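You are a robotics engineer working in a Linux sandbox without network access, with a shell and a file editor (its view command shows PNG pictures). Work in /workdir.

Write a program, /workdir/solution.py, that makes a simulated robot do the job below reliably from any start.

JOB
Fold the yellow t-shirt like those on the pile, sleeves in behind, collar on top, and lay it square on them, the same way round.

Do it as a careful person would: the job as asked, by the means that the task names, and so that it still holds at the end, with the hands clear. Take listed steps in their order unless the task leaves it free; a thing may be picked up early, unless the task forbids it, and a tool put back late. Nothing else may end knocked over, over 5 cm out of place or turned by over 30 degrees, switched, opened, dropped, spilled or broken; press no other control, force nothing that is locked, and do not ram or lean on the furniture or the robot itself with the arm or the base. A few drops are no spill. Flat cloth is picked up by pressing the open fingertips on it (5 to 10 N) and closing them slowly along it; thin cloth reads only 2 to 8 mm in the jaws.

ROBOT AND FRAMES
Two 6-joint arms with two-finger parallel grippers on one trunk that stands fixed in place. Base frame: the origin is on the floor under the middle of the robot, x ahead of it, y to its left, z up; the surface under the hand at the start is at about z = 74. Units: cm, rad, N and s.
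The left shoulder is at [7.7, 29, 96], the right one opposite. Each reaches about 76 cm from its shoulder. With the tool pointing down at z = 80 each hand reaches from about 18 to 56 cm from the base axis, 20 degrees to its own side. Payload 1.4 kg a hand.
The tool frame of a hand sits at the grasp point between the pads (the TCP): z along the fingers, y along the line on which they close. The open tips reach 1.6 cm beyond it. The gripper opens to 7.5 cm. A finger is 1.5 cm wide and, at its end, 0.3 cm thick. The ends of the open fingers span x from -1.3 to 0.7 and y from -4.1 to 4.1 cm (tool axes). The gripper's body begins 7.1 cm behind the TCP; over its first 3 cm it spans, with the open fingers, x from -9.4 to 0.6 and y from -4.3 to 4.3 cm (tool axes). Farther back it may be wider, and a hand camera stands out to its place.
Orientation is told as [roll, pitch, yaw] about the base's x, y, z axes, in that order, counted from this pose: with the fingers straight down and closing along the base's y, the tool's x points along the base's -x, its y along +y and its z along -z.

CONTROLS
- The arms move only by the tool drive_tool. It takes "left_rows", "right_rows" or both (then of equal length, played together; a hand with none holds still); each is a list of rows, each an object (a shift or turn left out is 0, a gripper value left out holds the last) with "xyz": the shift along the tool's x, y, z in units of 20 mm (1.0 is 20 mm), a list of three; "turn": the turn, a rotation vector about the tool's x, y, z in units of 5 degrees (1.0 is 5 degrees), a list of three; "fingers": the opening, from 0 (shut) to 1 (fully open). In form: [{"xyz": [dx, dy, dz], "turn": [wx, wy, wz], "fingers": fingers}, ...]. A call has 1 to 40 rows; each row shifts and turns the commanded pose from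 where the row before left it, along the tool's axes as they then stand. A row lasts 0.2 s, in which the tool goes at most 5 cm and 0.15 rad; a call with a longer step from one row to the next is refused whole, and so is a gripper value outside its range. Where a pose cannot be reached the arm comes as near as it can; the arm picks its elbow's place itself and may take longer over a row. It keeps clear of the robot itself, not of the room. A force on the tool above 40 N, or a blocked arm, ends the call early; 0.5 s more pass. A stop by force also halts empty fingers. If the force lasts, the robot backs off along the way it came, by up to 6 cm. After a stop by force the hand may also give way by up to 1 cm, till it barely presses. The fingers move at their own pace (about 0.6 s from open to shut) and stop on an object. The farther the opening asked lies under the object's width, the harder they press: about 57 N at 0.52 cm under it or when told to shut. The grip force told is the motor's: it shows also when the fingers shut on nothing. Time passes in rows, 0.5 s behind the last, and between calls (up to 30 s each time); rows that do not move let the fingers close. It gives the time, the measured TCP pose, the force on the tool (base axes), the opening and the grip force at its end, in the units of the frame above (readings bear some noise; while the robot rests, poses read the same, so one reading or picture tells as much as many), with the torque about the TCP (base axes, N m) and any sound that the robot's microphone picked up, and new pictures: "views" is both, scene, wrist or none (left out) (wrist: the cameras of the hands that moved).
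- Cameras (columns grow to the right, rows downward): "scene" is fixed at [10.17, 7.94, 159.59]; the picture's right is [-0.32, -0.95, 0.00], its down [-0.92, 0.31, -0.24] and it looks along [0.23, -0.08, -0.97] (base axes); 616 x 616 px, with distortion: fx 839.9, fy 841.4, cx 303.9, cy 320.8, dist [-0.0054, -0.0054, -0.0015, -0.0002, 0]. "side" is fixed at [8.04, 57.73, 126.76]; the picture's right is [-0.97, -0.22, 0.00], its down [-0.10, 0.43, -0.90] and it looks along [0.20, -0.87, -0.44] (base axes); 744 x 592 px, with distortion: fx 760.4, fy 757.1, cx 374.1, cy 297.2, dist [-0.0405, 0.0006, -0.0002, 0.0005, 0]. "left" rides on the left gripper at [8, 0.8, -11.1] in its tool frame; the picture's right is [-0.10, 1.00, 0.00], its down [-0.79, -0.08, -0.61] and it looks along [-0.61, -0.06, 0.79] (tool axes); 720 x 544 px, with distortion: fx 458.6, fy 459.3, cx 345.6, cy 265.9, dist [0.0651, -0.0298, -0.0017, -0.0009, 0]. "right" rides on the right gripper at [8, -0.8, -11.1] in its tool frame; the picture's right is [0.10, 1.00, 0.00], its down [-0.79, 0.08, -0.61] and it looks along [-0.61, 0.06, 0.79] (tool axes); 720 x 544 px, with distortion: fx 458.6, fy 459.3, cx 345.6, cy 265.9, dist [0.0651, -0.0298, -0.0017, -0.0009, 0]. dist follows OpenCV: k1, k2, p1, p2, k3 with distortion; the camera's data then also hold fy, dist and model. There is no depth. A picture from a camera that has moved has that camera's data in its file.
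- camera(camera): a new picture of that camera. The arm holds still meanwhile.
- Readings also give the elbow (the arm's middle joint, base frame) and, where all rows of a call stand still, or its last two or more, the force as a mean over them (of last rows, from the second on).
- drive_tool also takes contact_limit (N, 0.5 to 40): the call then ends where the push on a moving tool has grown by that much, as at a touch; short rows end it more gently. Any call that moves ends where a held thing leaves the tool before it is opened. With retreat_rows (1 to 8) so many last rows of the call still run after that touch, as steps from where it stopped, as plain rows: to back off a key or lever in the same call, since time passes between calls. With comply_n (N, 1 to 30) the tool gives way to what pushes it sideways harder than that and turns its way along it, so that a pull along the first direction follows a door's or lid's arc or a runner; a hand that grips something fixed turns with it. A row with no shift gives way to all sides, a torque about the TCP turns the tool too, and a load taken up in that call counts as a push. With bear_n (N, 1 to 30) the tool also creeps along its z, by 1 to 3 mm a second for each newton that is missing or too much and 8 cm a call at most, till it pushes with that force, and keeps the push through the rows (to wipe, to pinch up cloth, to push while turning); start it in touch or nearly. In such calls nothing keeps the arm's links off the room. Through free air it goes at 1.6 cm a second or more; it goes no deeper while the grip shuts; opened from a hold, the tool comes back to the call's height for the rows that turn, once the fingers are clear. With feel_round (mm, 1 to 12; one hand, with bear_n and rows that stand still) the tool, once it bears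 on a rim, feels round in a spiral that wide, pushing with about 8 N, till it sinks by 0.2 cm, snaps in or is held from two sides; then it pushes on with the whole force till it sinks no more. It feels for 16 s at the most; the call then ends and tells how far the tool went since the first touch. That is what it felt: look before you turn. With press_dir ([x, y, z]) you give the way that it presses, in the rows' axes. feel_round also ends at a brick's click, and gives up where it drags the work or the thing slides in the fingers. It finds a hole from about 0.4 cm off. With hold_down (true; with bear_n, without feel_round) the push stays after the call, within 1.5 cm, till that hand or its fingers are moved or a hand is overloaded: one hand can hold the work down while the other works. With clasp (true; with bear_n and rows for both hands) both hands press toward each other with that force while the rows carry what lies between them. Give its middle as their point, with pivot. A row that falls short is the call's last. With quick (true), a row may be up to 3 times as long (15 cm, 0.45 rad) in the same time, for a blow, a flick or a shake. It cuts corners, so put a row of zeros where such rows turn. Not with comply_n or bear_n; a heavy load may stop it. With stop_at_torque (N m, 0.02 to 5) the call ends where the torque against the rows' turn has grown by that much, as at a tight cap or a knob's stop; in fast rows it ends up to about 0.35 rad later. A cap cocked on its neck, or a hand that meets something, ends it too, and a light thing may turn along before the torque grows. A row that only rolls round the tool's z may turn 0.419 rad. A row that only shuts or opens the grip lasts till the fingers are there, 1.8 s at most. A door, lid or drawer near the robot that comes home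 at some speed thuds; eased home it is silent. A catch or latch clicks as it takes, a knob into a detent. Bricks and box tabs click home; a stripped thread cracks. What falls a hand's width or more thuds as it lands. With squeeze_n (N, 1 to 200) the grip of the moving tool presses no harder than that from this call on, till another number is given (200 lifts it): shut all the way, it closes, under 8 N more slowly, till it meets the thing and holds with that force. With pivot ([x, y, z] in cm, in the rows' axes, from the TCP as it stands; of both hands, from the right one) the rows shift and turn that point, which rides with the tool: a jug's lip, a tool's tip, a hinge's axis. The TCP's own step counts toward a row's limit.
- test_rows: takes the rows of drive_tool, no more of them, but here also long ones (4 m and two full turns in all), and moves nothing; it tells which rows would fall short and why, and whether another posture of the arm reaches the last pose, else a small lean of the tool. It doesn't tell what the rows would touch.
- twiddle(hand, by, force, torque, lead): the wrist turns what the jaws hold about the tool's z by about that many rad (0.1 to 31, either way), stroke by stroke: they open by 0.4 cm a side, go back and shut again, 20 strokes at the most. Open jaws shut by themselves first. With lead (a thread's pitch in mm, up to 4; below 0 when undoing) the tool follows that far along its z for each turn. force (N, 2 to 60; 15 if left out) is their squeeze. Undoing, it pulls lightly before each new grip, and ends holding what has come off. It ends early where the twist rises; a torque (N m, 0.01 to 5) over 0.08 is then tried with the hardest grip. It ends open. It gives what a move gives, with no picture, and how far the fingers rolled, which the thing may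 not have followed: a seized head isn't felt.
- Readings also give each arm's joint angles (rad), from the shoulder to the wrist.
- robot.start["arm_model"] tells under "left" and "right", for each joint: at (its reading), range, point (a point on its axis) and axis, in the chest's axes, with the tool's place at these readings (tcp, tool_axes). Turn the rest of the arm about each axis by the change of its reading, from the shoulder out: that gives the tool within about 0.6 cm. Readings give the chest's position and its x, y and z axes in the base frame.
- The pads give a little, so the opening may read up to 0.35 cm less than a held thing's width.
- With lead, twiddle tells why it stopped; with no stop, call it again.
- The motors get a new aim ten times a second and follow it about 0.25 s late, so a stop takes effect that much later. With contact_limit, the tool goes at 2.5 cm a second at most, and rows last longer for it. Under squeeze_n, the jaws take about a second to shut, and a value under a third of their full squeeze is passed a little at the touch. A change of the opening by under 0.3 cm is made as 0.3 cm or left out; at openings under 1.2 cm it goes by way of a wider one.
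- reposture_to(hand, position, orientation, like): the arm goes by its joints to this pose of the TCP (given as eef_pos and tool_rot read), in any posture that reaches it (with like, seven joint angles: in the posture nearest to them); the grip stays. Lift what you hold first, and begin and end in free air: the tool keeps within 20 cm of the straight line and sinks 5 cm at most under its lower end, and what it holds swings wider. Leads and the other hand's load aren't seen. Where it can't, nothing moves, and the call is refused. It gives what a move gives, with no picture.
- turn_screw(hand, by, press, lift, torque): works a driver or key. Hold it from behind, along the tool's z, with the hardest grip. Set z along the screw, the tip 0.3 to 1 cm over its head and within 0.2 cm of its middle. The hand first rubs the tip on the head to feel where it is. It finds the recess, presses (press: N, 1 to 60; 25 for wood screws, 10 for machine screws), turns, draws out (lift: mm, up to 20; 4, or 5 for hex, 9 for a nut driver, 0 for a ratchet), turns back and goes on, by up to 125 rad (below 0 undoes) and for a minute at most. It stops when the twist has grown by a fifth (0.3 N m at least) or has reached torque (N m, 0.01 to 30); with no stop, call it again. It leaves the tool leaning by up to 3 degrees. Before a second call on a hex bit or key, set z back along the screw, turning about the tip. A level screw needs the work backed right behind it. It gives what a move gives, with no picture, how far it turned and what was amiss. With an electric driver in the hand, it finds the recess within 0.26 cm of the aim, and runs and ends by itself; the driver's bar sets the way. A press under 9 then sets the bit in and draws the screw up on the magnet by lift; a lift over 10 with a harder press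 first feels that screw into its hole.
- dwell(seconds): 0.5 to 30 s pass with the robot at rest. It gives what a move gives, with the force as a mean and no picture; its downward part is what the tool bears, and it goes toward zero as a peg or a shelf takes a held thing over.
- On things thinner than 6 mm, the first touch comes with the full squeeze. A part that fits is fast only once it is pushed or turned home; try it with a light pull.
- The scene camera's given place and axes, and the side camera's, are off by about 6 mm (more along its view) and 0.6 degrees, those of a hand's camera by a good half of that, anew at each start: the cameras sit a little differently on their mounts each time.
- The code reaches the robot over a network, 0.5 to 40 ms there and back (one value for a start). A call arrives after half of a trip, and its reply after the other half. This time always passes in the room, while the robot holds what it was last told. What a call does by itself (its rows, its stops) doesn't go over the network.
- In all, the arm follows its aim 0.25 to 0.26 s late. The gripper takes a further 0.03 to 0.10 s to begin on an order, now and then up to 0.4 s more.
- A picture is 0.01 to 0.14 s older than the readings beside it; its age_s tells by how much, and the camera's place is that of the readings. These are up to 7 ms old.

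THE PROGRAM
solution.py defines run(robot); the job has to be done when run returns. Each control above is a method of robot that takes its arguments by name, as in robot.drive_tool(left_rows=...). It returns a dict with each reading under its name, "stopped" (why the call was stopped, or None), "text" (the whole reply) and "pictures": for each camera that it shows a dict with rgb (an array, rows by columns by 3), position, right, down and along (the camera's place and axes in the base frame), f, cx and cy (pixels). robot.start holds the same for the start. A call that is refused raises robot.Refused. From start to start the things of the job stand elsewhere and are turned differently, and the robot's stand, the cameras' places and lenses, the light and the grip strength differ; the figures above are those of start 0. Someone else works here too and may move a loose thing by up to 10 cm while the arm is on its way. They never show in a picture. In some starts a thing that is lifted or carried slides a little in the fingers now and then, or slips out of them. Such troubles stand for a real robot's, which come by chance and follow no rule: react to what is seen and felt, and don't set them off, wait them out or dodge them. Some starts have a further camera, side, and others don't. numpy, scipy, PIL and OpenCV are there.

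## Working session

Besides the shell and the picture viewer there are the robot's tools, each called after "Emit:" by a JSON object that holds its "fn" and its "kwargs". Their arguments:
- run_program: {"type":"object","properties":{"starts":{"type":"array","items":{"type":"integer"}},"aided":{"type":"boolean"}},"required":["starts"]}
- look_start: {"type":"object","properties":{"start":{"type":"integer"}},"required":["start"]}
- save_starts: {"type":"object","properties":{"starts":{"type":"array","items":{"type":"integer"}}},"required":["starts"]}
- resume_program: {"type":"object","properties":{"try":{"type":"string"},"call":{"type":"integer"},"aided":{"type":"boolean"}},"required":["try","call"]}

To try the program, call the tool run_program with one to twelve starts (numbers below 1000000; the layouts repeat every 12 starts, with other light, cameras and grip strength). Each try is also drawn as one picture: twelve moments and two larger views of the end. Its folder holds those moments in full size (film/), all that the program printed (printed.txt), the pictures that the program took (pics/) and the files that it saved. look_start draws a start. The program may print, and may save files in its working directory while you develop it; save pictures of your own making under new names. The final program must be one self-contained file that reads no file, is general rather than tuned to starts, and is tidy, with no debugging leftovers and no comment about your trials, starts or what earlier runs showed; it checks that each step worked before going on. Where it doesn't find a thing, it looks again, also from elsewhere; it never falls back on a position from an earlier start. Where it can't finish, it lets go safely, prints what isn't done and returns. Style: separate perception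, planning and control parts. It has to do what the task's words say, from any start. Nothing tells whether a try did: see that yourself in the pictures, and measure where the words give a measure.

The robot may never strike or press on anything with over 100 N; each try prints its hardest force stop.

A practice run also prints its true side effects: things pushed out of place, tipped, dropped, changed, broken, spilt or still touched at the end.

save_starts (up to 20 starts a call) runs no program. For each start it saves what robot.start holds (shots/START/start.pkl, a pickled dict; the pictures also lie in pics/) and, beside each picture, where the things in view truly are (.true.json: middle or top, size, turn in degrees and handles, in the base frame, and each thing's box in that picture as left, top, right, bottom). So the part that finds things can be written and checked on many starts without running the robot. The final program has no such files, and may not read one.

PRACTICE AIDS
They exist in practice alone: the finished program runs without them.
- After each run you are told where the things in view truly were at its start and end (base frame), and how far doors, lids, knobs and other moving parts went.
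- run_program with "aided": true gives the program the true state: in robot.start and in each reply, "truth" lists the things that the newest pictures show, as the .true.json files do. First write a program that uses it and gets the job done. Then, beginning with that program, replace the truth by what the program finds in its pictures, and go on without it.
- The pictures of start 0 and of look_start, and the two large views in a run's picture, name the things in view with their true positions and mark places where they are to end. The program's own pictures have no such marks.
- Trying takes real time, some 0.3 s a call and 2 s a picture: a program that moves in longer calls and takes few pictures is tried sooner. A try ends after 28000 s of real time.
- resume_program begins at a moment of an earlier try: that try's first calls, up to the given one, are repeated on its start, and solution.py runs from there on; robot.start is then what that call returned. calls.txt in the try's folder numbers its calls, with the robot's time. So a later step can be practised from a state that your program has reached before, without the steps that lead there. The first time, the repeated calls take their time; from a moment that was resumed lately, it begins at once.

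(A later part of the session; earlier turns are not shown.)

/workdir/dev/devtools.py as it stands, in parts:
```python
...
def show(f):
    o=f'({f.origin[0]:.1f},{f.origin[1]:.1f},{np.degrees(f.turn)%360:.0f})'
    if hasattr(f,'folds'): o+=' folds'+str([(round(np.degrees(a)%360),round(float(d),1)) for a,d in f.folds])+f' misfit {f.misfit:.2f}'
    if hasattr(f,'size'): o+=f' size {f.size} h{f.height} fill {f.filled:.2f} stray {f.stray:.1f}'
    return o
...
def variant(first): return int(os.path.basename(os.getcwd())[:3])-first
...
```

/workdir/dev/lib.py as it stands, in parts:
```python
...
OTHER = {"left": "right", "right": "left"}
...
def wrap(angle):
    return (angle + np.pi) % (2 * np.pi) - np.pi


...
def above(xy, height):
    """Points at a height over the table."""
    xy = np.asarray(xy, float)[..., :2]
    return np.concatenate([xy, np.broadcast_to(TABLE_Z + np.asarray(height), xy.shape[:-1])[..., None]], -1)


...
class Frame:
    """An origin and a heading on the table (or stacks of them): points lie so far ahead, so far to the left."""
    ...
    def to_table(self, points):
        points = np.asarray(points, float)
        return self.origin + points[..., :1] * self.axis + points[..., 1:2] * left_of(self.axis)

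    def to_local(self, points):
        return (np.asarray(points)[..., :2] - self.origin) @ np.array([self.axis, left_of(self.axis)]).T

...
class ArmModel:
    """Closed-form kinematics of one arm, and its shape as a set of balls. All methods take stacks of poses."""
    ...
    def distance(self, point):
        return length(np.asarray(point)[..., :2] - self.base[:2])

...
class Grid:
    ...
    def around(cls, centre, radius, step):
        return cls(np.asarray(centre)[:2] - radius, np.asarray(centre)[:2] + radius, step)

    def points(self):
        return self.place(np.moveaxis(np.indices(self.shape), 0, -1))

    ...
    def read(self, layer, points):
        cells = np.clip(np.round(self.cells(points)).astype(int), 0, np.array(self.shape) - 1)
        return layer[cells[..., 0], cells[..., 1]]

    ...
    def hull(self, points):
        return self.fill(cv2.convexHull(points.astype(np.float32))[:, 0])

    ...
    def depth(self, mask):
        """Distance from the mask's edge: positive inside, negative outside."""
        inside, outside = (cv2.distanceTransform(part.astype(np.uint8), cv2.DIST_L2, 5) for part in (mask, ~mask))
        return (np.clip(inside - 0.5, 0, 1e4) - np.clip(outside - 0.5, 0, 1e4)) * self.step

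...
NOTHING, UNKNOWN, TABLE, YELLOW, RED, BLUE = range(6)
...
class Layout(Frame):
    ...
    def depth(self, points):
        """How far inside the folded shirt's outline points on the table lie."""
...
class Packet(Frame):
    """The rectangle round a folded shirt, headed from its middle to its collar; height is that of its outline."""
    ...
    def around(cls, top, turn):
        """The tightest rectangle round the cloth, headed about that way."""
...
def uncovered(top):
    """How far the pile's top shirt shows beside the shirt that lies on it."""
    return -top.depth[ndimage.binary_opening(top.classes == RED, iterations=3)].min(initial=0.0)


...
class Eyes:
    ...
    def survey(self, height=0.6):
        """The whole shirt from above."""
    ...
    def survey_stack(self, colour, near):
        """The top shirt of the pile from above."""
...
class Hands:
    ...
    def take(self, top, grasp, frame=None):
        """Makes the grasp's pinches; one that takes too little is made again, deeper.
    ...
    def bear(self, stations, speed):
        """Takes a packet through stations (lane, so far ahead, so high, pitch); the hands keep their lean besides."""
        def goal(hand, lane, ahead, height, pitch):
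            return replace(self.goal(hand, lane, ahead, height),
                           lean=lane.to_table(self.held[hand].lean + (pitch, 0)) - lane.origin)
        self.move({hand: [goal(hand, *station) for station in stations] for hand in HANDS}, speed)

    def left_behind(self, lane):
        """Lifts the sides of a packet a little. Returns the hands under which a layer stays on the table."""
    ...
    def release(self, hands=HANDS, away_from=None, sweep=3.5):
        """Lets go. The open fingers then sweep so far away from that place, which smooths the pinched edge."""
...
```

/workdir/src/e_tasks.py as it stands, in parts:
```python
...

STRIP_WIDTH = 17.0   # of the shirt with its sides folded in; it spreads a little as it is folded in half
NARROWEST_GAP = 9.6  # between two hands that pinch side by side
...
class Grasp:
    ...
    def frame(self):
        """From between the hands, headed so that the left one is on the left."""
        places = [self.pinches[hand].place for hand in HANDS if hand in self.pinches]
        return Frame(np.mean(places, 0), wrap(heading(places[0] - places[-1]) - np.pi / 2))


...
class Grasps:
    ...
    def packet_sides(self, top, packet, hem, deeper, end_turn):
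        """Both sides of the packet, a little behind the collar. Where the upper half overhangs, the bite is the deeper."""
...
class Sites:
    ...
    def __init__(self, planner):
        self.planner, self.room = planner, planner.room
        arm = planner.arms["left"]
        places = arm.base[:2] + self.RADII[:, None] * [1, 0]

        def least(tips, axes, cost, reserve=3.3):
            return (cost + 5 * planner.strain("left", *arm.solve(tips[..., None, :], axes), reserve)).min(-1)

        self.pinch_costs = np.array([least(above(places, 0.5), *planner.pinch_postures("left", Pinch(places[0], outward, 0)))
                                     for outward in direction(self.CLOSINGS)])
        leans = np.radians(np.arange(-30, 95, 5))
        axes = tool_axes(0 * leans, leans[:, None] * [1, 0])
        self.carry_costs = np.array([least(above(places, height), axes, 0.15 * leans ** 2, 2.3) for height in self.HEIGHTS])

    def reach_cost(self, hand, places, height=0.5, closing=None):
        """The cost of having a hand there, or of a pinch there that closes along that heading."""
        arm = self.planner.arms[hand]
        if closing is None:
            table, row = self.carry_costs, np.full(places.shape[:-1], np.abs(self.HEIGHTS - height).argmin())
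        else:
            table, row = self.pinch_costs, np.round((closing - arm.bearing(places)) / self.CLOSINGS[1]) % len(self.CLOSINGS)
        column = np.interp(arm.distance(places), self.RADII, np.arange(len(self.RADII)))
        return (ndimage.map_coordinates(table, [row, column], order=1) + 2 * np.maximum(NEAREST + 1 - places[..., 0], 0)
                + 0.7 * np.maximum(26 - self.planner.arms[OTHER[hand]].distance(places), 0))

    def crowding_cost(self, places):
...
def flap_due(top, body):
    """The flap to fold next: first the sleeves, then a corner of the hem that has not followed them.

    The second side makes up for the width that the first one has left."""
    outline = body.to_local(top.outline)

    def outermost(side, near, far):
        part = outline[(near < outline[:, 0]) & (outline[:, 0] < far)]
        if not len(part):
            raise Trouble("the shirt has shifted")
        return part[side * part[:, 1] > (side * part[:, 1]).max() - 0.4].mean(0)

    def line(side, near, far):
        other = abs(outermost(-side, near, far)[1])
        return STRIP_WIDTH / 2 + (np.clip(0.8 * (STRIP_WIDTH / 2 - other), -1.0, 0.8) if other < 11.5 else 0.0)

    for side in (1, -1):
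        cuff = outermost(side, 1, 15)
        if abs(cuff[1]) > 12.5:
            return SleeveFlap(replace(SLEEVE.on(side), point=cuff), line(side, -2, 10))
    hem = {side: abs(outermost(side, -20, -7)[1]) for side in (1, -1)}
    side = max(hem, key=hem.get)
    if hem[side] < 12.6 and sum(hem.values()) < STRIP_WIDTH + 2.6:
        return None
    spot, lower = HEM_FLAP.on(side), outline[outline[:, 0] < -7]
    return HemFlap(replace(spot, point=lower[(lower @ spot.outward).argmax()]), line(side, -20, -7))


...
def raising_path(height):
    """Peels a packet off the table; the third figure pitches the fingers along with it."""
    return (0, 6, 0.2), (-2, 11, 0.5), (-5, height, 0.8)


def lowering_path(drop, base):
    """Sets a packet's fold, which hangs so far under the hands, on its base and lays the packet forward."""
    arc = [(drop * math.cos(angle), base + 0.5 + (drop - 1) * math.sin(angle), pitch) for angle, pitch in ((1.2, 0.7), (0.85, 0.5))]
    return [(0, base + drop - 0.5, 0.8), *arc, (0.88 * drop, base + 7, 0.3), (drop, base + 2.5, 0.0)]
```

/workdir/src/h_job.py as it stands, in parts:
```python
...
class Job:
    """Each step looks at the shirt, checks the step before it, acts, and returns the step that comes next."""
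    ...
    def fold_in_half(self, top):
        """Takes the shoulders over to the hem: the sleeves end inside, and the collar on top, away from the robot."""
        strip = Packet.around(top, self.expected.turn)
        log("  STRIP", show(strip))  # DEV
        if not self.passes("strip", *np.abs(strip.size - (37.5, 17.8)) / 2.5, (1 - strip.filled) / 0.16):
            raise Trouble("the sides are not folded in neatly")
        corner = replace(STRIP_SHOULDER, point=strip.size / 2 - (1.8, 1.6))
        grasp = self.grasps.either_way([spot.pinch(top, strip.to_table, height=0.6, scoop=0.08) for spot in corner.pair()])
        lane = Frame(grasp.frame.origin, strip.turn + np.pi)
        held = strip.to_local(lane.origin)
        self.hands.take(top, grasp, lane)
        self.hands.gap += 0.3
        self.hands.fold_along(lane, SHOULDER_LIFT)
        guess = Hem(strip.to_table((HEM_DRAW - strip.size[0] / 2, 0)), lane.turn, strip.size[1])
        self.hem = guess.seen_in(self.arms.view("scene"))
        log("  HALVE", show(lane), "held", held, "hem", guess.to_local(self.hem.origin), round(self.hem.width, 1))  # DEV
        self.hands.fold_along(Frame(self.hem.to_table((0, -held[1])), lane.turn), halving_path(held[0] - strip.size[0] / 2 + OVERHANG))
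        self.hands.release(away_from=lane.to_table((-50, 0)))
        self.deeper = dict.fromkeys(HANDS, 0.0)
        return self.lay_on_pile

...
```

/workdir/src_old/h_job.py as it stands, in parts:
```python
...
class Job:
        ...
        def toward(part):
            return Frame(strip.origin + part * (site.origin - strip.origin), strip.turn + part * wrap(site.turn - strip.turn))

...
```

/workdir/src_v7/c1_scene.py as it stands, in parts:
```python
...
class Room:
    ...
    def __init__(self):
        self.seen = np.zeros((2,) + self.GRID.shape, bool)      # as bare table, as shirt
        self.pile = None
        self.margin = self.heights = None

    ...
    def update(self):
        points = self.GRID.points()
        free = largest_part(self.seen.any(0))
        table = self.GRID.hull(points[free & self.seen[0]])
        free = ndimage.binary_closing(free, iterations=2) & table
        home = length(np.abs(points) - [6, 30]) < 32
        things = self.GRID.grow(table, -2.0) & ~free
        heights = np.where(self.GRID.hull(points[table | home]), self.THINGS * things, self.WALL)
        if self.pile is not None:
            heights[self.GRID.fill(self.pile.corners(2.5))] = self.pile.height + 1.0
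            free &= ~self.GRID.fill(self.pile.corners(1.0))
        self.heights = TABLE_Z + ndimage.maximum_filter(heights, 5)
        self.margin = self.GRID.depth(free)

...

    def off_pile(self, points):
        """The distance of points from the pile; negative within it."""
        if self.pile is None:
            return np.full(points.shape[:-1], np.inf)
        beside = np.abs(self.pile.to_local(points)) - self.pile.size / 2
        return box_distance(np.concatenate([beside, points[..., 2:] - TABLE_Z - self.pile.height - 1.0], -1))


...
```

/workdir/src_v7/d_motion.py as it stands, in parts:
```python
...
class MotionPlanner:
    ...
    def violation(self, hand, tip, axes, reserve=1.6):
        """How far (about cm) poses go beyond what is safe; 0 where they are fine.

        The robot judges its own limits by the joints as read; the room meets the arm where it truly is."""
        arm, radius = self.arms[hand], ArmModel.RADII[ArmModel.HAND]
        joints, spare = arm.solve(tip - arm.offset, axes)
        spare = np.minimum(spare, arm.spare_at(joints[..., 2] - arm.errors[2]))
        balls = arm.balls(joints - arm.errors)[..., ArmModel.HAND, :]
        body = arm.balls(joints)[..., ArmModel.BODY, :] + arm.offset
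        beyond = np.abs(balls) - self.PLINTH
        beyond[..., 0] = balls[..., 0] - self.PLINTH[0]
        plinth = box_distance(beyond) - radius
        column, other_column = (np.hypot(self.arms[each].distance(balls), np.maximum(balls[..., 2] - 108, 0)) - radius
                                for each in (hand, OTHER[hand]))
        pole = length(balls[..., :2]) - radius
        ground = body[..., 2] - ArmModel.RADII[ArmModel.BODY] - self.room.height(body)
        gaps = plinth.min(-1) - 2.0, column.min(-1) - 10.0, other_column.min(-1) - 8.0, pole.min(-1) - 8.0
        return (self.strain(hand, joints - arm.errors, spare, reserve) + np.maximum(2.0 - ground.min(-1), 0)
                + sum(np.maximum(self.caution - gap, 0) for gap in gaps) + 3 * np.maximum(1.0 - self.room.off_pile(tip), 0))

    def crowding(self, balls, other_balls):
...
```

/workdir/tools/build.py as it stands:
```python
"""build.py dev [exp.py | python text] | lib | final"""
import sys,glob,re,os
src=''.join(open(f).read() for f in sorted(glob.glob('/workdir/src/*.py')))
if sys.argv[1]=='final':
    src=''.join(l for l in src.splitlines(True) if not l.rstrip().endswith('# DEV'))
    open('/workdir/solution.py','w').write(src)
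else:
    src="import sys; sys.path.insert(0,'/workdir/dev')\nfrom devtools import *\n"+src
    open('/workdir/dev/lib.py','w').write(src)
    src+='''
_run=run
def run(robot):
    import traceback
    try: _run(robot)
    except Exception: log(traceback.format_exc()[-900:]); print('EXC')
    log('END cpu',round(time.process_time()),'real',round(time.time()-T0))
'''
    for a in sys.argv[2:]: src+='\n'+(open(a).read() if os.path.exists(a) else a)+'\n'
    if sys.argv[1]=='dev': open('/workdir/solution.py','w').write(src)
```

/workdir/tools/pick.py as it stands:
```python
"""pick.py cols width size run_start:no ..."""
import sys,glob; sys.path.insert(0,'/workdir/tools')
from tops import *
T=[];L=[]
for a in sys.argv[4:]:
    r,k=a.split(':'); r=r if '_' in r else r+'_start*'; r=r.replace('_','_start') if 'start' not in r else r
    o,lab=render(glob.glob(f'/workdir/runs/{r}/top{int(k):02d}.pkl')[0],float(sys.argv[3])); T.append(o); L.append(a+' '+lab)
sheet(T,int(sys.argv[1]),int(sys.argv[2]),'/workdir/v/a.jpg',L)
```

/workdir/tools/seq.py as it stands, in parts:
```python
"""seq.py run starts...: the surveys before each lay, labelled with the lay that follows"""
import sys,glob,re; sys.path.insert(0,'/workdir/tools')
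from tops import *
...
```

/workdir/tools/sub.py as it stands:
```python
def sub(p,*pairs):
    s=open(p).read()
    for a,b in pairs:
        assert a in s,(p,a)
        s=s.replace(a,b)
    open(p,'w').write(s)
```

View /workdir/v/b.jpg

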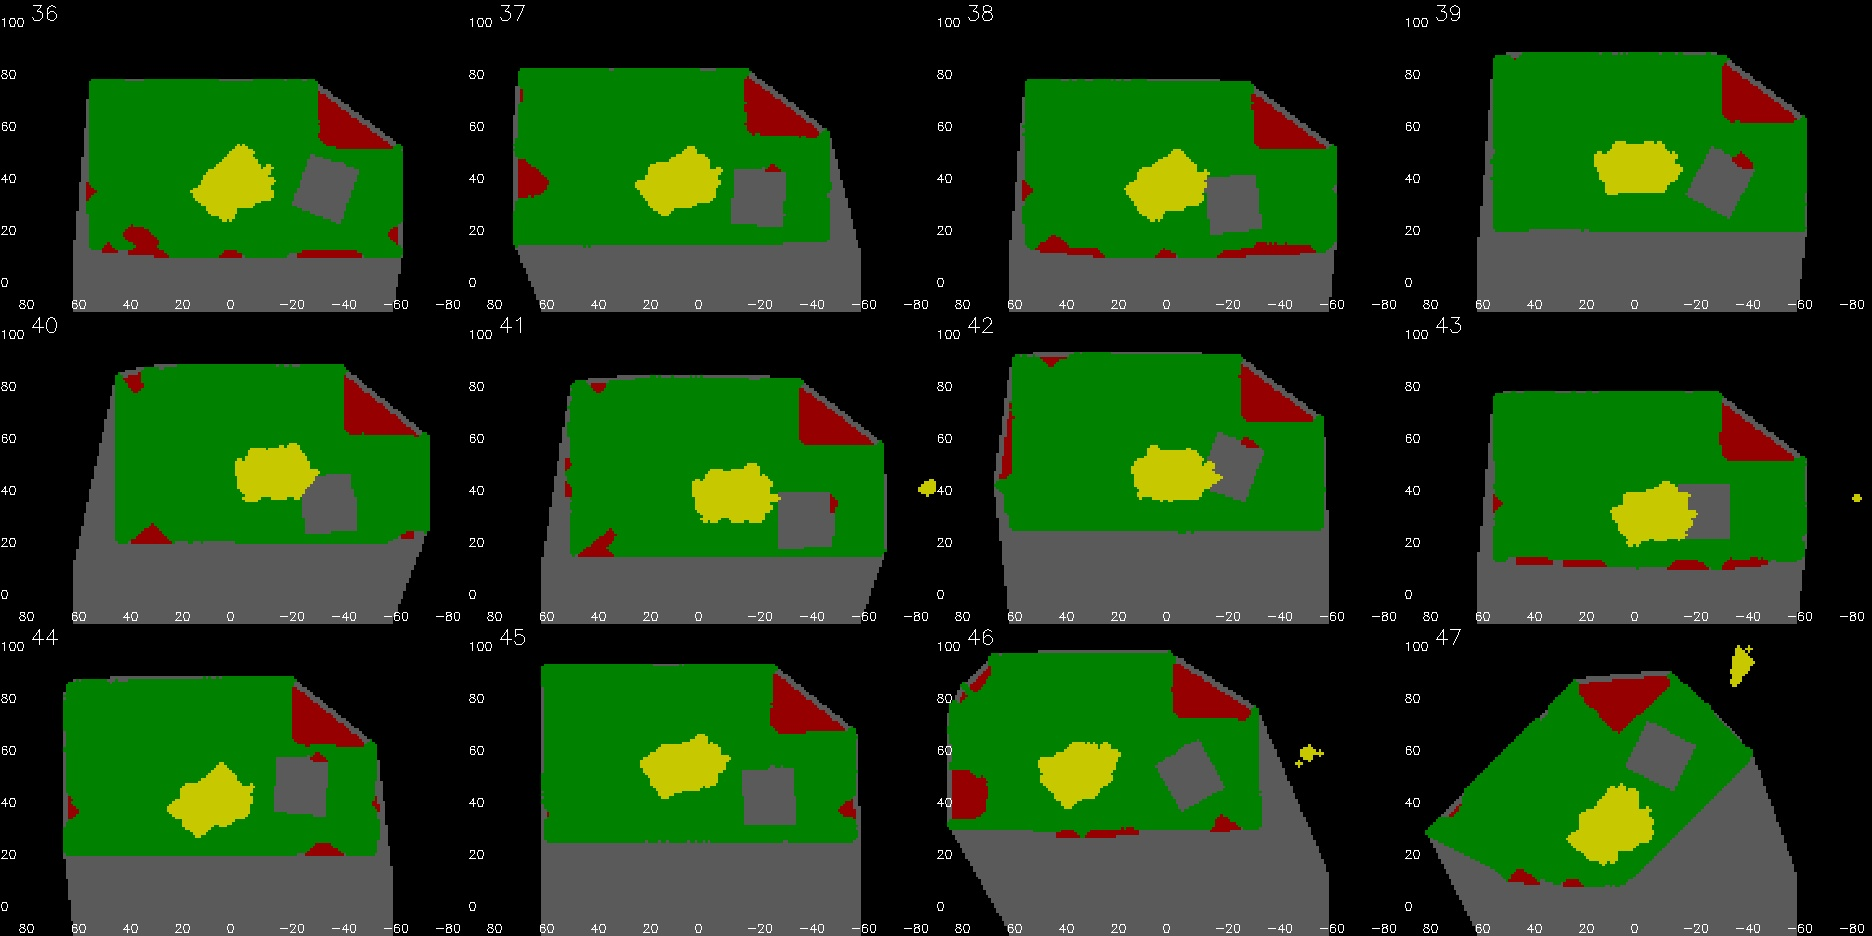

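```bash
cd /workdir; cat > /tmp/e.py <<'E'
import sys; sys.path.insert(0,'/workdir/tools')
from sub import sub
sub('src/c1_scene.py',
('self.margin = self.heights = None','self.margin = self.leeway = self.heights = None'),
('        heights = np.where(self.GRID.hull(points[table | home]), self.THINGS * things, self.WALL)\n',
 '        self.leeway = self.GRID.depth(self.GRID.hull(points[table | home]))\n        heights = np.where(self.leeway > 0, self.THINGS * things, self.WALL)\n'),
('    def off_pile(self, points):','''    def off_walls(self, points):
        """How far points keep from where a wall may stand: anywhere beyond the table."""
        return self.GRID.read(self.leeway, points)

    def off_pile(self, points):'''))
sub('src/d_motion.py',
('''        ground = body[..., 2] - ArmModel.RADII[ArmModel.BODY] - self.room.height(body)
''','''        ground = body[..., 2] - ArmModel.RADII[ArmModel.BODY] - self.room.height(body)
        walls = np.minimum((self.room.off_walls(body) - ArmModel.RADII[ArmModel.BODY]).min(-1), self.room.off_walls(tip) - 2.0)
'''),
('''                + sum(np.maximum(self.caution - gap, 0) for gap in gaps) + 3 * np.maximum(1.0 - self.room.off_pile(tip), 0))''',
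 '''                + sum(np.maximum(self.caution - gap, 0) for gap in gaps)
                + 2 * np.maximum(1.0 - walls, 0) + 3 * np.maximum(1.0 - self.room.off_pile(tip), 0))'''))
sub('src/e_tasks.py',
('self.carry_costs = np.array([least(above(places, height), axes, 0.15 * leans ** 2, 2.3) for height in self.HEIGHTS])',
 'self.carry_costs = np.array([least(above(places, height), axes, 0.15 * leans ** 2, 4.5 if height < 6 else 2.3)\n                                     for height in self.HEIGHTS])'),
('''                + 0.7 * np.maximum(26 - self.planner.arms[OTHER[hand]].distance(places), 0))''',
 '''                + 0.7 * np.maximum(26 - self.planner.arms[OTHER[hand]].distance(places), 0)
                + 1.5 * np.maximum(4.5 - self.room.off_walls(places), 0))'''),
('STRIP_WIDTH = 17.0','STRIP_WIDTH = 16.6'),('STRIP_WIDTH + 2.6','STRIP_WIDTH + 3.0'))
sub('src/h_job.py',('self.hands.gap += 0.3','self.hands.gap += 1.5'),
('self.hands.release(away_from=lane.to_table((-50, 0)))','self.hands.release(away_from=self.hem.to_table((-30, 0)))'))
E
python3 /tmp/e.py; cat > exp/c1.py <<'E'
def lay_on_pile(self):
    P=dict(back=1.5,gap=0.0,peek=True,sweep=2.0,path=None,shift=0.3,away=0.0); P.update(V[variant(FIRST)%len(V)]); log('  VAR',P)
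    top = self.eyes.survey(1.5)
    packet, pile = Packet.around(top, self.hem.turn), self.room.pile
    log("  PACKET", show(packet))
    grasp = self.grasps.packet_sides(top, packet, self.hem, self.deeper, pile.turn)
    self.hands.take(top, grasp)
    self.hands.gap+=P['gap']
    missed = self.hands.left_behind(grasp.frame) if P['peek'] else []
    log('  MISSED',missed)
    held = packet.to_local(grasp.frame.origin)
    drop, level = held[0] + packet.size[0] / 2 + 0.5, pile.height + 1.0
    lane = Frame(pile.to_table(held - [drop + P['shift'], 0]), pile.turn)
    raising = raising_path(level + drop + 3)
    ahead, height, pitch = raising[-1]
    raised = Frame(grasp.frame.to_table((ahead, 0)), grasp.frame.turn)
    first=Frame(lane.to_table((-P['back'],0)),lane.turn)
    self.hands.bear([(grasp.frame, *point) for point in raising]
                    + [(raised.toward(first, part), 0, height, pitch) for part in (0.33, 0.67, 1)], 2.5)
    path=lowering_path(drop, level)
    path=[(a-P['back']*k,h,p) for (a,h,p),k in zip(path,(1,1,0.8,0.5,0))]
    self.hands.bear([(lane, *point) for point in path], 2.0)
    self.hands.release(away_from=lane.to_table((drop-P['away'], 0)), sweep=P['sweep'])
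    top = self.eyes.survey_stack(YELLOW, pile.origin); packet = Packet.around(top, pile.turn)
    log("  FINAL", show(packet), pile.to_local(packet.origin), np.degrees(wrap(packet.turn - pile.turn)).round(1),'unc',round(uncovered(top),1))
Job.lay_on_pile=lay_on_pile
E
cat > exp/v.py <<'E'
FIRST=100
V=[dict(),dict(gap=1.5),dict(gap=1.5,peek=False,sweep=3.2),dict(gap=1.5,sweep=3.2,away=2.5)]
E
python3 tools/build.py dev "CFG['stop']=('spread',)" "CFG['max_t']=700" exp/c1.py exp/v.py
```

```text
(no output)
```

Emit:
{"fn": "resume_program", "kwargs": {"try": "095_start43", "call": 316, "aided": true}}

```text
start 43: the program ran to its end; ended at 583 s after 67 calls; force stops 0; side effects: none; picture: runs/100_start43/film.png
truly, at the start (base frame, cm): yellow t-shirt middle [30.5, -5.9, 76.2], its own corners (two of the hem, then the upper outer ends) [[24.7, -10.2, 75.7], [25.1, -7.1, 74.1], [30.7, -8.8, 74.1], [25.7, 4.6, 74.1]], the middle of its top edge [34.1, -4.5, 74.4], 23% lying open; folded red t-shirt middle [32.6, -25.4, 79.1], turned -91.0 degrees; folded white t-shirt middle [32.5, -26.1, 77.0], turned -90.0 degrees; folded blue t-shirt middle [33.0, -25.5, 75.0], turned -93.0 degrees
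truly, at the end (base frame, cm): yellow t-shirt middle [31.8, -25.6, 81.8], its own corners (two of the hem, then the upper outer ends) [[39.4, -21.0, 81.5], [35.6, -30.3, 80.7], [38.2, -32.4, 82.3], [32.3, -23.5, 82.6]], the middle of its top edge [41.5, -24.9, 80.3], 28% lying open; folded red t-shirt middle [32.6, -25.4, 79.1], turned -91.0 degrees; folded white t-shirt middle [32.5, -26.1, 77.0], turned -90.0 degrees; folded blue t-shirt middle [33.0, -25.5, 75.0], turned -92.0 degrees
```

```bash
cd /workdir; grep -hE "STEP|VAR|PACKET|HALVE|TROUBLE|FINAL|MISSED|overh|Error" runs/100_start43/log.txt | cut -c1-190; for s in 38 39 42 46; do grep -B5 "no safe way" runs/087_start$s/log.txt | cut -c1-170 | grep -v "^t=" ; done
```

```text
STEP fold_sides t 467.4 call 316
  HALVE (30.4,8.2,359) held [14.7  0. ] hem [0.3 0.5] 18.6
STEP lay_on_pile t 511.9 call 340
  VAR {'back': 1.5, 'gap': 0.0, 'peek': True, 'sweep': 2.0, 'path': None, 'shift': 0.3, 'away': 0.0}
  PACKET (50.5,9.6,358) size [20. 21.] h1.5 fill 0.90 stray 0.7
  overhang [1.7 0. ] extra [2.1 0. ]
  MISSED []
  FINAL (32.8,-25.5,356) size [19.3 19.5] h8.5 fill 0.85 stray 0.7 [0.  0.4] -4.0 unc 1.5
  violation 1.85
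  violation 3.05
  violation 4.35
  IN TURN left 0.01 1.85
  IN TURN right 1.71 1.85
  TROUBLE no safe way for the arms
  violation 5.25
  SHORTER 0.9
  violation 6.6
  violation 4.02
  violation 7.63
  TROUBLE no safe way for the arms
--
  violation 5.53
  violation 6.89
  violation 9.78
  IN TURN left 0.02 1.91
  IN TURN right 0.06 5.56
  TROUBLE no safe way for the arms
  violation 1.74
  violation 5.15
  violation 7.18
  IN TURN left 0.08 1.74
  IN TURN right 0.04 1.74
  TROUBLE no safe way for the arms
  violation 7.23
  SHORTER 0.9
  violation 4.64
  violation 6.27
  violation 7.25
  TROUBLE no safe way for the arms
```

```bash
cd /workdir; ls runs | tail -3; cat exp/v.py; grep -c "" solution.py; python3 tools/pick.py 4 460 32 100_43:2 100_43:3 095_43:6 095_43:7 && echo ok
```

```text
098_start43
099_start43
100_start43
FIRST=100
V=[dict(),dict(gap=1.5),dict(gap=1.5,peek=False,sweep=3.2),dict(gap=1.5,sweep=3.2,away=2.5)]
2295
ok
```

View /workdir/v/a.jpg

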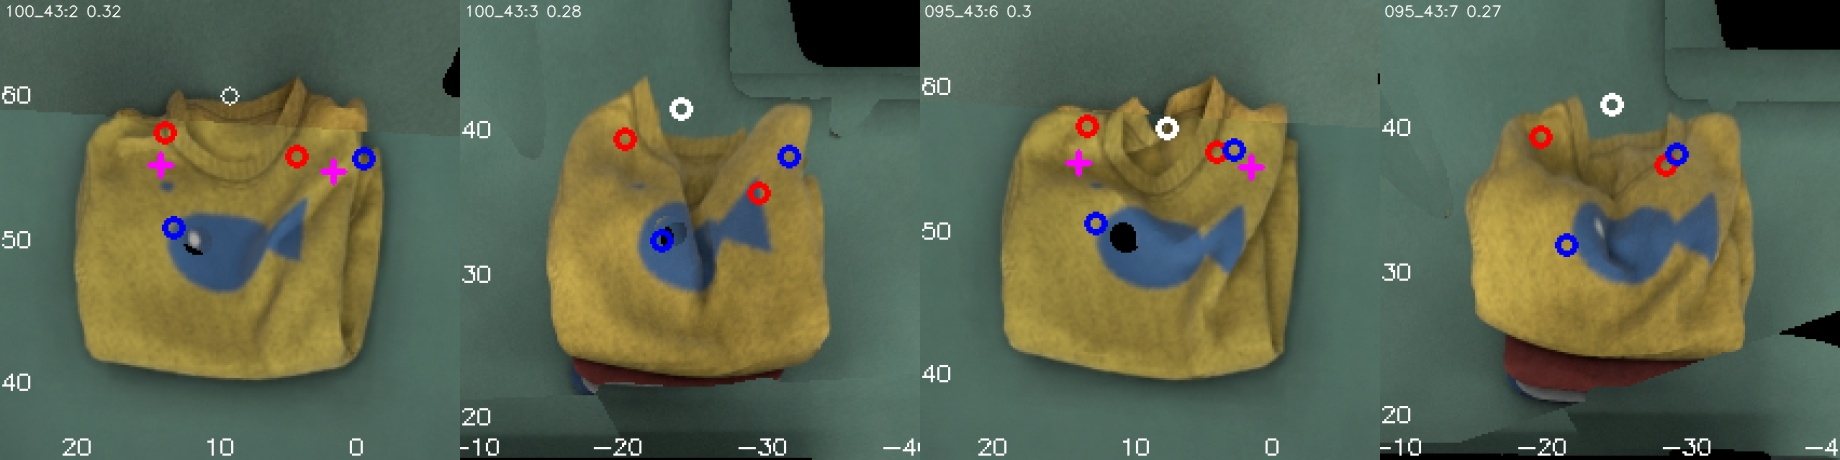

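Emit:
{"fn": "resume_program", "kwargs": {"try": "100_start43", "call": 340, "aided": true}}

```text
start 43: the program ran to its end; ended at 582 s after 43 calls; force stops 0; side effects: none; picture: runs/101_start43/film.png
truly, at the start (base frame, cm): yellow t-shirt middle [30.5, -5.9, 76.2], its own corners (two of the hem, then the upper outer ends) [[24.7, -10.2, 75.7], [25.1, -7.1, 74.1], [30.7, -8.8, 74.1], [25.7, 4.6, 74.1]], the middle of its top edge [34.1, -4.5, 74.4], 23% lying open; folded red t-shirt middle [32.6, -25.4, 79.1], turned -91.0 degrees; folded white t-shirt middle [32.5, -26.1, 77.0], turned -90.0 degrees; folded blue t-shirt middle [33.0, -25.5, 75.0], turned -93.0 degrees
truly, at the end (base frame, cm): yellow t-shirt middle [31.8, -25.7, 81.7], its own corners (two of the hem, then the upper outer ends) [[39.0, -20.5, 81.1], [37.2, -29.7, 80.9], [38.0, -34.1, 82.3], [31.9, -22.8, 82.4]], the middle of its top edge [41.5, -24.4, 80.2], 30% lying open; folded red t-shirt middle [32.6, -25.4, 79.1], turned -91.0 degrees; folded white t-shirt middle [32.5, -26.1, 77.0], turned -90.0 degrees; folded blue t-shirt middle [33.0, -25.5, 75.0], turned -93.0 degrees
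```

Emit:
{"fn": "resume_program", "kwargs": {"try": "100_start43", "call": 340, "aided": true}}

```text
start 43: the program ran to its end; ended at 575 s after 37 calls; force stops 0; side effects: none; picture: runs/102_start43/film.png
truly, at the start (base frame, cm): yellow t-shirt middle [30.5, -5.9, 76.2], its own corners (two of the hem, then the upper outer ends) [[24.7, -10.2, 75.7], [25.1, -7.1, 74.1], [30.7, -8.8, 74.1], [25.7, 4.6, 74.1]], the middle of its top edge [34.1, -4.5, 74.4], 23% lying open; folded red t-shirt middle [32.6, -25.4, 79.1], turned -91.0 degrees; folded white t-shirt middle [32.5, -26.1, 77.0], turned -90.0 degrees; folded blue t-shirt middle [33.0, -25.5, 75.0], turned -93.0 degrees
truly, at the end (base frame, cm): yellow t-shirt middle [32.5, -25.7, 81.8], its own corners (two of the hem, then the upper outer ends) [[39.7, -20.4, 81.1], [36.8, -29.7, 80.9], [38.5, -34.1, 81.5], [32.8, -22.8, 82.3]], the middle of its top edge [42.2, -24.2, 80.2], 30% lying open; folded red t-shirt middle [32.6, -25.4, 79.1], turned -91.0 degrees; folded white t-shirt middle [32.5, -26.1, 77.0], turned -90.0 degrees; folded blue t-shirt middle [33.0, -25.5, 75.0], turned -93.0 degrees
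```

```bash
cd /workdir; for r in 101 102; do grep -hE "VAR|PACKET|TROUBLE|FINAL|MISSED|overh|Error|HELD" runs/${r}_start43/log.txt | cut -c1-190; done; grep -A14 HELD runs/101_start43/log.txt | tail -15 | cut -c1-200; python3 tools/pick.py 3 460 32 100_43:3 101_43:2 102_43:2 && cp v/a.jpg /tmp/top.jpg; cat tools/ends.py
```

```text
  VAR {'back': 1.5, 'gap': 1.5, 'peek': True, 'sweep': 2.0, 'path': None, 'shift': 0.3, 'away': 0.0}
  PACKET (50.6,9.6,358) size [20.1 21. ] h1.5 fill 0.89 stray 0.7
  overhang [1.7 0. ] extra [2.1 0. ]
  HELD [0.55, 0.34] 12.1
  MISSED []
  FINAL (32.2,-25.2,358) size [18.5 19.8] h8.5 fill 0.90 stray 0.3 [-0.5  0.7] -2.0 unc 1.7
  VAR {'back': 1.5, 'gap': 1.5, 'peek': False, 'sweep': 3.2, 'path': None, 'shift': 0.3, 'away': 0.0}
  PACKET (50.5,9.6,358) size [20.1 21. ] h1.5 fill 0.90 stray 0.7
  overhang [1.7 0. ] extra [2.1 0. ]
  HELD [0.55, 0.42] 12.1
  MISSED []
  FINAL (32.7,-25.3,2) size [17.3 20.4] h8.5 fill 0.91 stray 0.7 [-0.   0.6] 2.0 unc 2.1
  HELD [0.55, 0.34] 12.1
t=543.1 (8s) l:[55.8 10.9 78.3] e[ 0.4 -0.1 -0.5] 1.3d F[-5. 1. 1.] w0.52 r:[55.1 -2.3 77.7] e[ 0.2 0.1 -0.7] 1.0d F[ 4. 2. -1.] w0.34  
  peek left 0 64
t=544.9 (12s) l:[55.2 18.9 78. ] e[-0.2 -0.1 -0.7] 1.0d F[ 5. -1. -1.] w0.52 r:[55.4 5.6 78.9] e[ 0.4 0.2 -0.1] 1.6d F[-1. -1. 1.] w0.34  
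  peek right 0 64
  MISSED []
  violation 0.64
t=553.3 (49s) l:[ 20.6 -20.6 97.9] e[ 0.3 -0.3 -0.2] 0.8d F[-1. 3. -2.] w0.52 r:[ 20.4 -33.3 97.3] e[ 0.  0.4 -0.6] 2.0d F[-1. -1. 1.] w0.31  
t=557.1 (20s) l:[ 36.7 -20.2 82.4] e[-0.3 0.1 -0.1] 0.8d F[-0. -0. 2.] w0.49 r:[ 36.5 -33.9 82.2] e[-0.5 0. -0.3] 0.5d F[-2. 0. -0.] w0.31  
t=562.6 (21s) l:[ 36.8 -20.4 82.3] e[-0.2 -0.1 -0.2] 0.4d F[-0. -0. 1.] w2.52 r:[ 36.8 -34.  82.2] e[-0.2 -0.1 -0.3] 0.7d F[-1. 0. 1.] w2.52  
t=564.7 (8s) l:[ 37.1 -18.8 88.3] e[ 0.1 -0.4 -0.6] 0.6d F[ 1. -1. -2.] w2.52 r:[ 37.1 -36.  88.3] e[ 0.1 -0.1 -0.6] 1.7d F[ 0. 0. -2.] w2.52  
t=569.7 (6s) l:[28.2 43.9 99.5] e[ 0.2 -0.1 -0.5] 0.9d F[-2. -1. -1.] w7.49  
t=572.9 (2s) r:[ 20.9 -20.4 98.6] e[-0.3 0.2 -0.6] 1.2d F[-0. -1. -1.] w7.49  
t=573.6 (0s) r:[ 20.9 -20.6 98.6] e[-0.3 0. -0.6] 0.7d F[ 0. -0. -1.] w7.49  
  violation 3.02
"""ends.py run starts: the two most oblique of the last pictures, round the yellow shirt"""
import glob,cv2,numpy as np,json,re,pickle,sys,os
T=[]; N=int(os.environ.get('N',2))
for s in sys.argv[2:]:
    d=glob.glob(f'/workdir/runs/{sys.argv[1]}_start{s}' if '_' not in s else '/workdir/runs/'+s.replace('_','_start'))[0]
    y=[t for t in pickle.load(open(sorted(glob.glob(d+'/top*.pkl'))[-1],'rb'))['truth'] if 'yellow' in t['name']][0]
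    c=np.array(y['centre']); best=[]; fs=sorted(glob.glob(d+'/pics/*.png'),key=lambda f:int(f.split('/')[-1].split('_')[0])); last=int(fs[-1].split('/')[-1].split('_')[0])
    for f in [f for f in fs if int(f.split('/')[-1].split('_')[0])>last-16]:
        j=json.load(open(f[:-4]+'.json')); p=np.array(j['position']); A=np.array([j['right'],j['down'],j['along']]); l=A@(c-p)
        if l[2]<5: continue
        u=l[:2]/l[2]*j['f']+[j['cx'],j['cy']]; im=cv2.imread(f)
        if 30<u[0]<im.shape[1]-30 and 30<u[1]<im.shape[0]-30: best.append(((p-c)[2]/np.linalg.norm(p-c),f,u,j['f']/l[2]))
    best.sort(key=lambda b:b[0])
    for st,f,u,sc in best[:N]:
        im=cv2.imread(f); k=12/sc; M=np.array([[k,0,180-k*u[0]],[0,k,150-k*u[1]]]); o=cv2.warpAffine(im,M,(360,300),flags=cv2.INTER_CUBIC)
        cv2.putText(o,f'{s} {f.split("/")[-1][:-4]} el{np.degrees(np.arcsin(st)):.0f} top{y["top_z"]}',(3,14),0,0.5,(255,255,255),1); T.append(o)
while len(T)%4: T.append(0*T[0])
cv2.imwrite('/workdir/v/a.jpg',np.vstack([np.hstack(T[i:i+4]) for i in range(0,len(T),4)])); print(len(T))
```

```bash
cd /workdir; N=3 python3 tools/ends.py x 100_43 101_43 102_43 && python3 - <<'E'
import cv2,numpy as np
a=cv2.imread('/tmp/top.jpg'); b=cv2.imread('v/a.jpg'); a=cv2.resize(a,(b.shape[1],int(a.shape[0]*b.shape[1]/a.shape[1])))
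cv2.imwrite('v/b.jpg',np.vstack([a,b]))
E
```

```text
12
```

View /workdir/v/b.jpg

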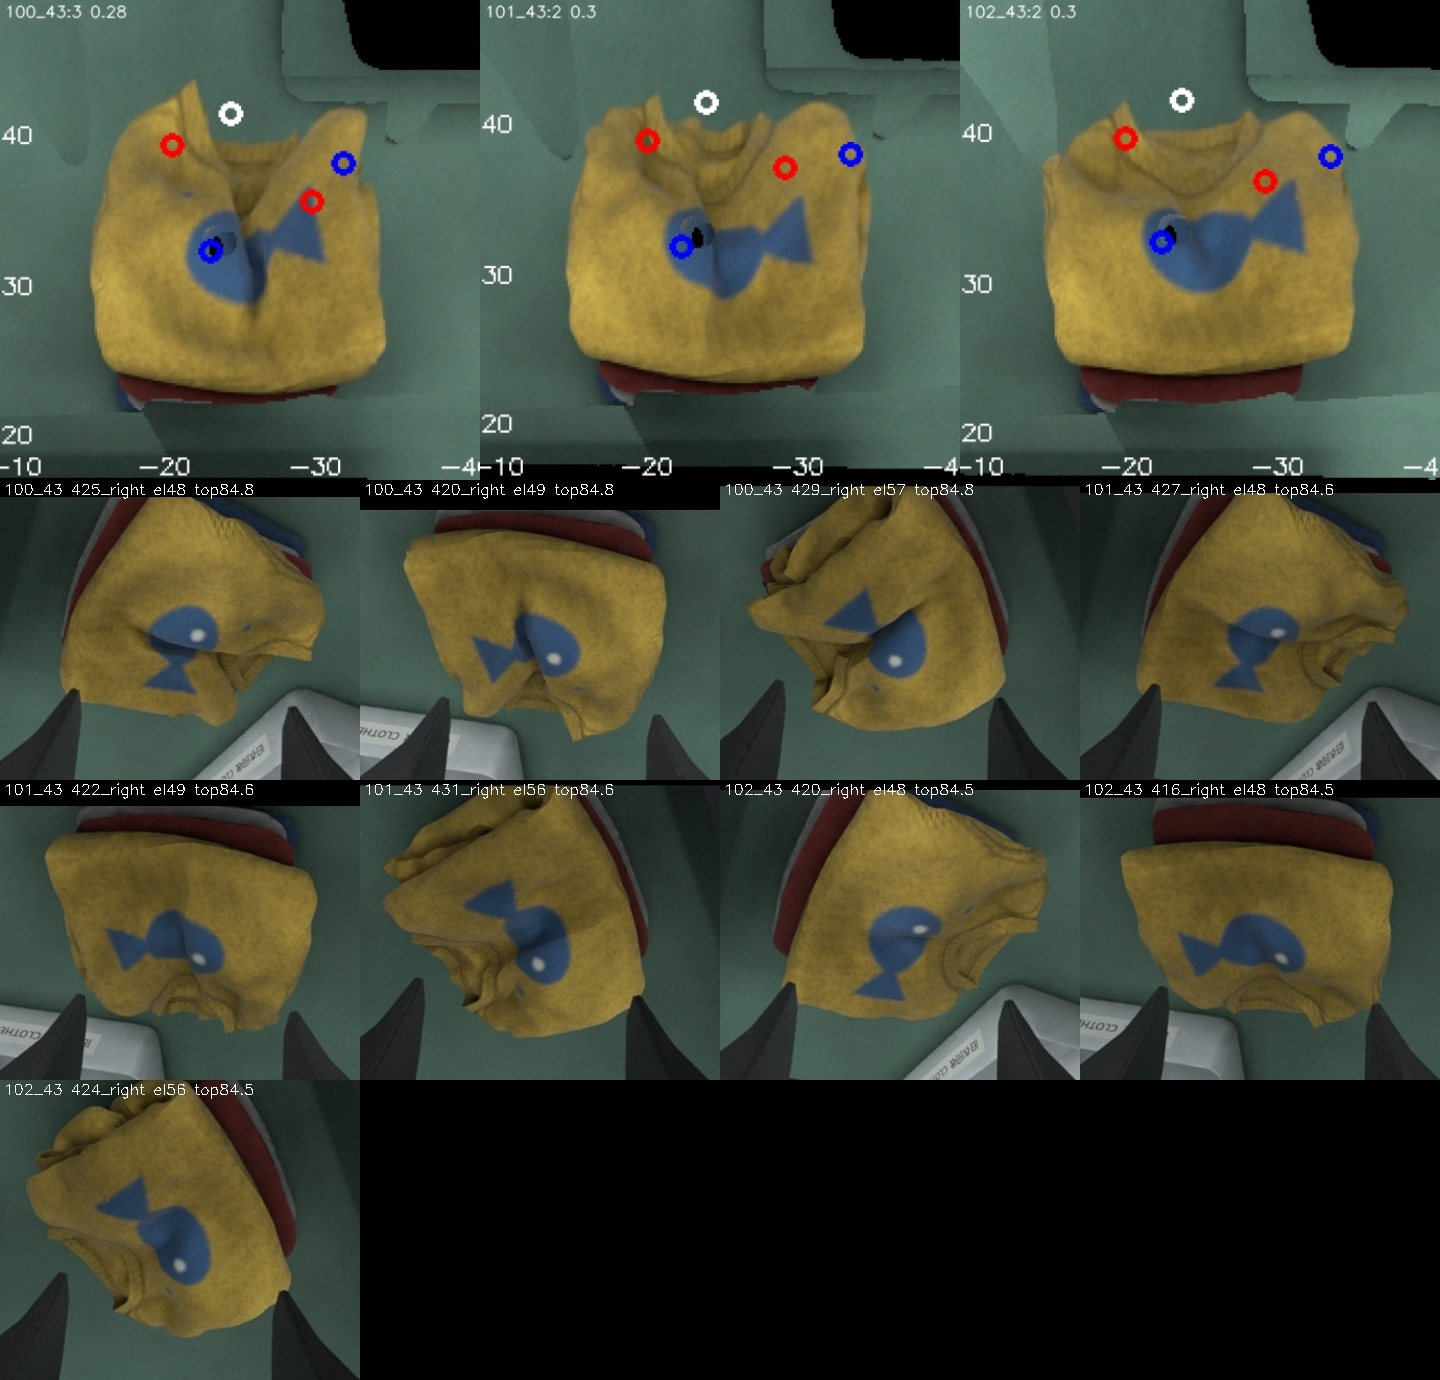

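```bash
cd /workdir; cat > exp/v.py <<'E'
FIRST=103
V=[dict(gap=1.5,peek=True,sweep=3.2,shift=0.7),dict(gap=2.8,peek=False,sweep=3.0,shift=0.7)]
E
python3 tools/build.py dev "CFG['stop']=('spread',)" "CFG['max_t']=700" exp/c1.py exp/v.py; for s in 38 39 42 46; do echo == $s; grep -B12 "no safe way" runs/087_start$s/log.txt | grep -E "LAY|pinch|HELD|TROUB|GAP|RELANE|^t=" | cut -c1-210 ; done
```

```text
== 38
  LAY shoulders (28.5,10.5,0) 3.1
  pinch {'left': (array([54. , 18.9]), -20.0, array([ 13., -27.])), 'right': (array([31.7, 24.2]), 50.0, array([20., 44.]))} 3.61
  TROUBLE no safe way for the arms
== 39
  HELD [0.19, 0.19] 19.9
  TROUBLE no safe way for the arms
  LAY side (25.5,3.0,0) 7.4
  pinch {'left': (array([25.3, -7. ]), -40.0, array([-1.,  6.])), 'right': (array([46.9, -9.4]), 40.0, array([10., 15.]))} 3.7
  TROUBLE no safe way for the arms
== 42
  LAY shoulders (33.0,9.0,355) 3.7
  pinch {'left': (array([56.5, 23.8]), -20.0, array([ 22., -36.])), 'right': (array([33.4, 27.5]), 50.0, array([16., 45.]))} 3.91
  TROUBLE no safe way for the arms
== 46
  HELD [0.27, 0.16] 20.2
  TROUBLE no safe way for the arms
```

Emit:
{"fn": "resume_program", "kwargs": {"try": "100_start43", "call": 340, "aided": true}}

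```text
start 43: the program ran to its end; ended at 578 s after 43 calls; force stops 0; side effects: none; picture: runs/103_start43/film.png
truly, at the start (base frame, cm): yellow t-shirt middle [30.5, -5.9, 76.2], its own corners (two of the hem, then the upper outer ends) [[24.7, -10.2, 75.7], [25.1, -7.1, 74.1], [30.7, -8.8, 74.1], [25.7, 4.6, 74.1]], the middle of its top edge [34.1, -4.5, 74.4], 23% lying open; folded red t-shirt middle [32.6, -25.4, 79.1], turned -91.0 degrees; folded white t-shirt middle [32.5, -26.1, 77.0], turned -90.0 degrees; folded blue t-shirt middle [33.0, -25.5, 75.0], turned -93.0 degrees
truly, at the end (base frame, cm): yellow t-shirt middle [31.1, -25.4, 81.9], its own corners (two of the hem, then the upper outer ends) [[39.0, -20.8, 80.9], [35.3, -30.4, 80.9], [37.8, -32.9, 81.1], [31.5, -23.1, 83.0]], the middle of its top edge [40.4, -24.8, 81.1], 29% lying open; folded red t-shirt middle [32.6, -25.4, 79.1], turned -91.0 degrees; folded white t-shirt middle [32.5, -26.1, 77.0], turned -90.0 degrees; folded blue t-shirt middle [33.0, -25.5, 75.0], turned -93.0 degrees
```

Emit:
{"fn": "resume_program", "kwargs": {"try": "100_start43", "call": 340, "aided": true}}

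```text
start 43: the program ran to its end; ended at 576 s after 37 calls; force stops 0; side effects: none; picture: runs/104_start43/film.png
truly, at the start (base frame, cm): yellow t-shirt middle [30.5, -5.9, 76.2], its own corners (two of the hem, then the upper outer ends) [[24.7, -10.2, 75.7], [25.1, -7.1, 74.1], [30.7, -8.8, 74.1], [25.7, 4.6, 74.1]], the middle of its top edge [34.1, -4.5, 74.4], 23% lying open; folded red t-shirt middle [32.6, -25.4, 79.1], turned -91.0 degrees; folded white t-shirt middle [32.5, -26.1, 77.0], turned -90.0 degrees; folded blue t-shirt middle [33.0, -25.5, 75.0], turned -93.0 degrees
truly, at the end (base frame, cm): yellow t-shirt middle [31.3, -25.3, 81.6], its own corners (two of the hem, then the upper outer ends) [[38.9, -20.1, 81.2], [37.2, -29.7, 81.0], [37.4, -34.7, 82.0], [31.5, -22.3, 81.6]], the middle of its top edge [41.2, -23.7, 80.3], 32% lying open; folded red t-shirt middle [32.6, -25.4, 79.1], turned -91.0 degrees; folded white t-shirt middle [32.5, -26.1, 77.0], turned -90.0 degrees; folded blue t-shirt middle [33.0, -25.5, 75.0], turned -93.0 degrees
```

```bash
cd /workdir; for r in 103 104; do grep -hE "VAR|TROUBLE|FINAL|MISSED|Error|HELD" runs/${r}_start43/log.txt | cut -c1-190; grep -A9 HELD runs/${r}_start43/log.txt | grep -E "w0\." | tail -1 | cut -c1-200; done; python3 tools/pick.py 3 460 32 102_43:2 103_43:2 104_43:2 && cp v/a.jpg /tmp/top.jpg; N=4 python3 tools/ends.py x 103_43 104_43 && python3 - <<'E'
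import cv2,numpy as np
a=cv2.imread('/tmp/top.jpg'); b=cv2.imread('v/a.jpg'); a=cv2.resize(a,(b.shape[1],int(a.shape[0]*b.shape[1]/a.shape[1])))
cv2.imwrite('v/b.jpg',np.vstack([a,b]))
E
```

```text
  VAR {'back': 1.5, 'gap': 1.5, 'peek': True, 'sweep': 3.2, 'path': None, 'shift': 0.7, 'away': 0.0}
  HELD [0.55, 0.21] 12.1
  MISSED []
  FINAL (31.5,-24.6,0) size [18.2 19.4] h9.0 fill 0.89 stray 0.4 [-1.2  1.3] 0.0 unc 1.1
t=557.8 (18s) l:[ 36.2 -20.4 82.6] e[-0.4 -0.1 0.1] 1.1d F[-2. 2. 1.] w0.47 r:[ 35.9 -33.5 82.2] e[-0.6 0.3 -0.3] 1.1d F[-2. 0. 0.] w0.18  
  VAR {'back': 1.5, 'gap': 2.8, 'peek': False, 'sweep': 3.0, 'path': None, 'shift': 0.7, 'away': 0.0}
  HELD [0.55, 0.31] 12.1
  MISSED []
  FINAL (32.1,-25.1,0) size [18.7 20.7] h8.0 fill 0.90 stray 0.3 [-0.6  0.8] 0.0 unc -0.0
t=554.7 (19s) l:[ 36.5 -19.7 81.9] e[-0.1 -0.1 -0.6] 0.9d F[-4. 4. 0.] w0.49 r:[ 36.2 -34.1 82.2] e[-0.4 0.5 -0.3] 0.4d F[-2. 1. 0.] w0.29  
8
```

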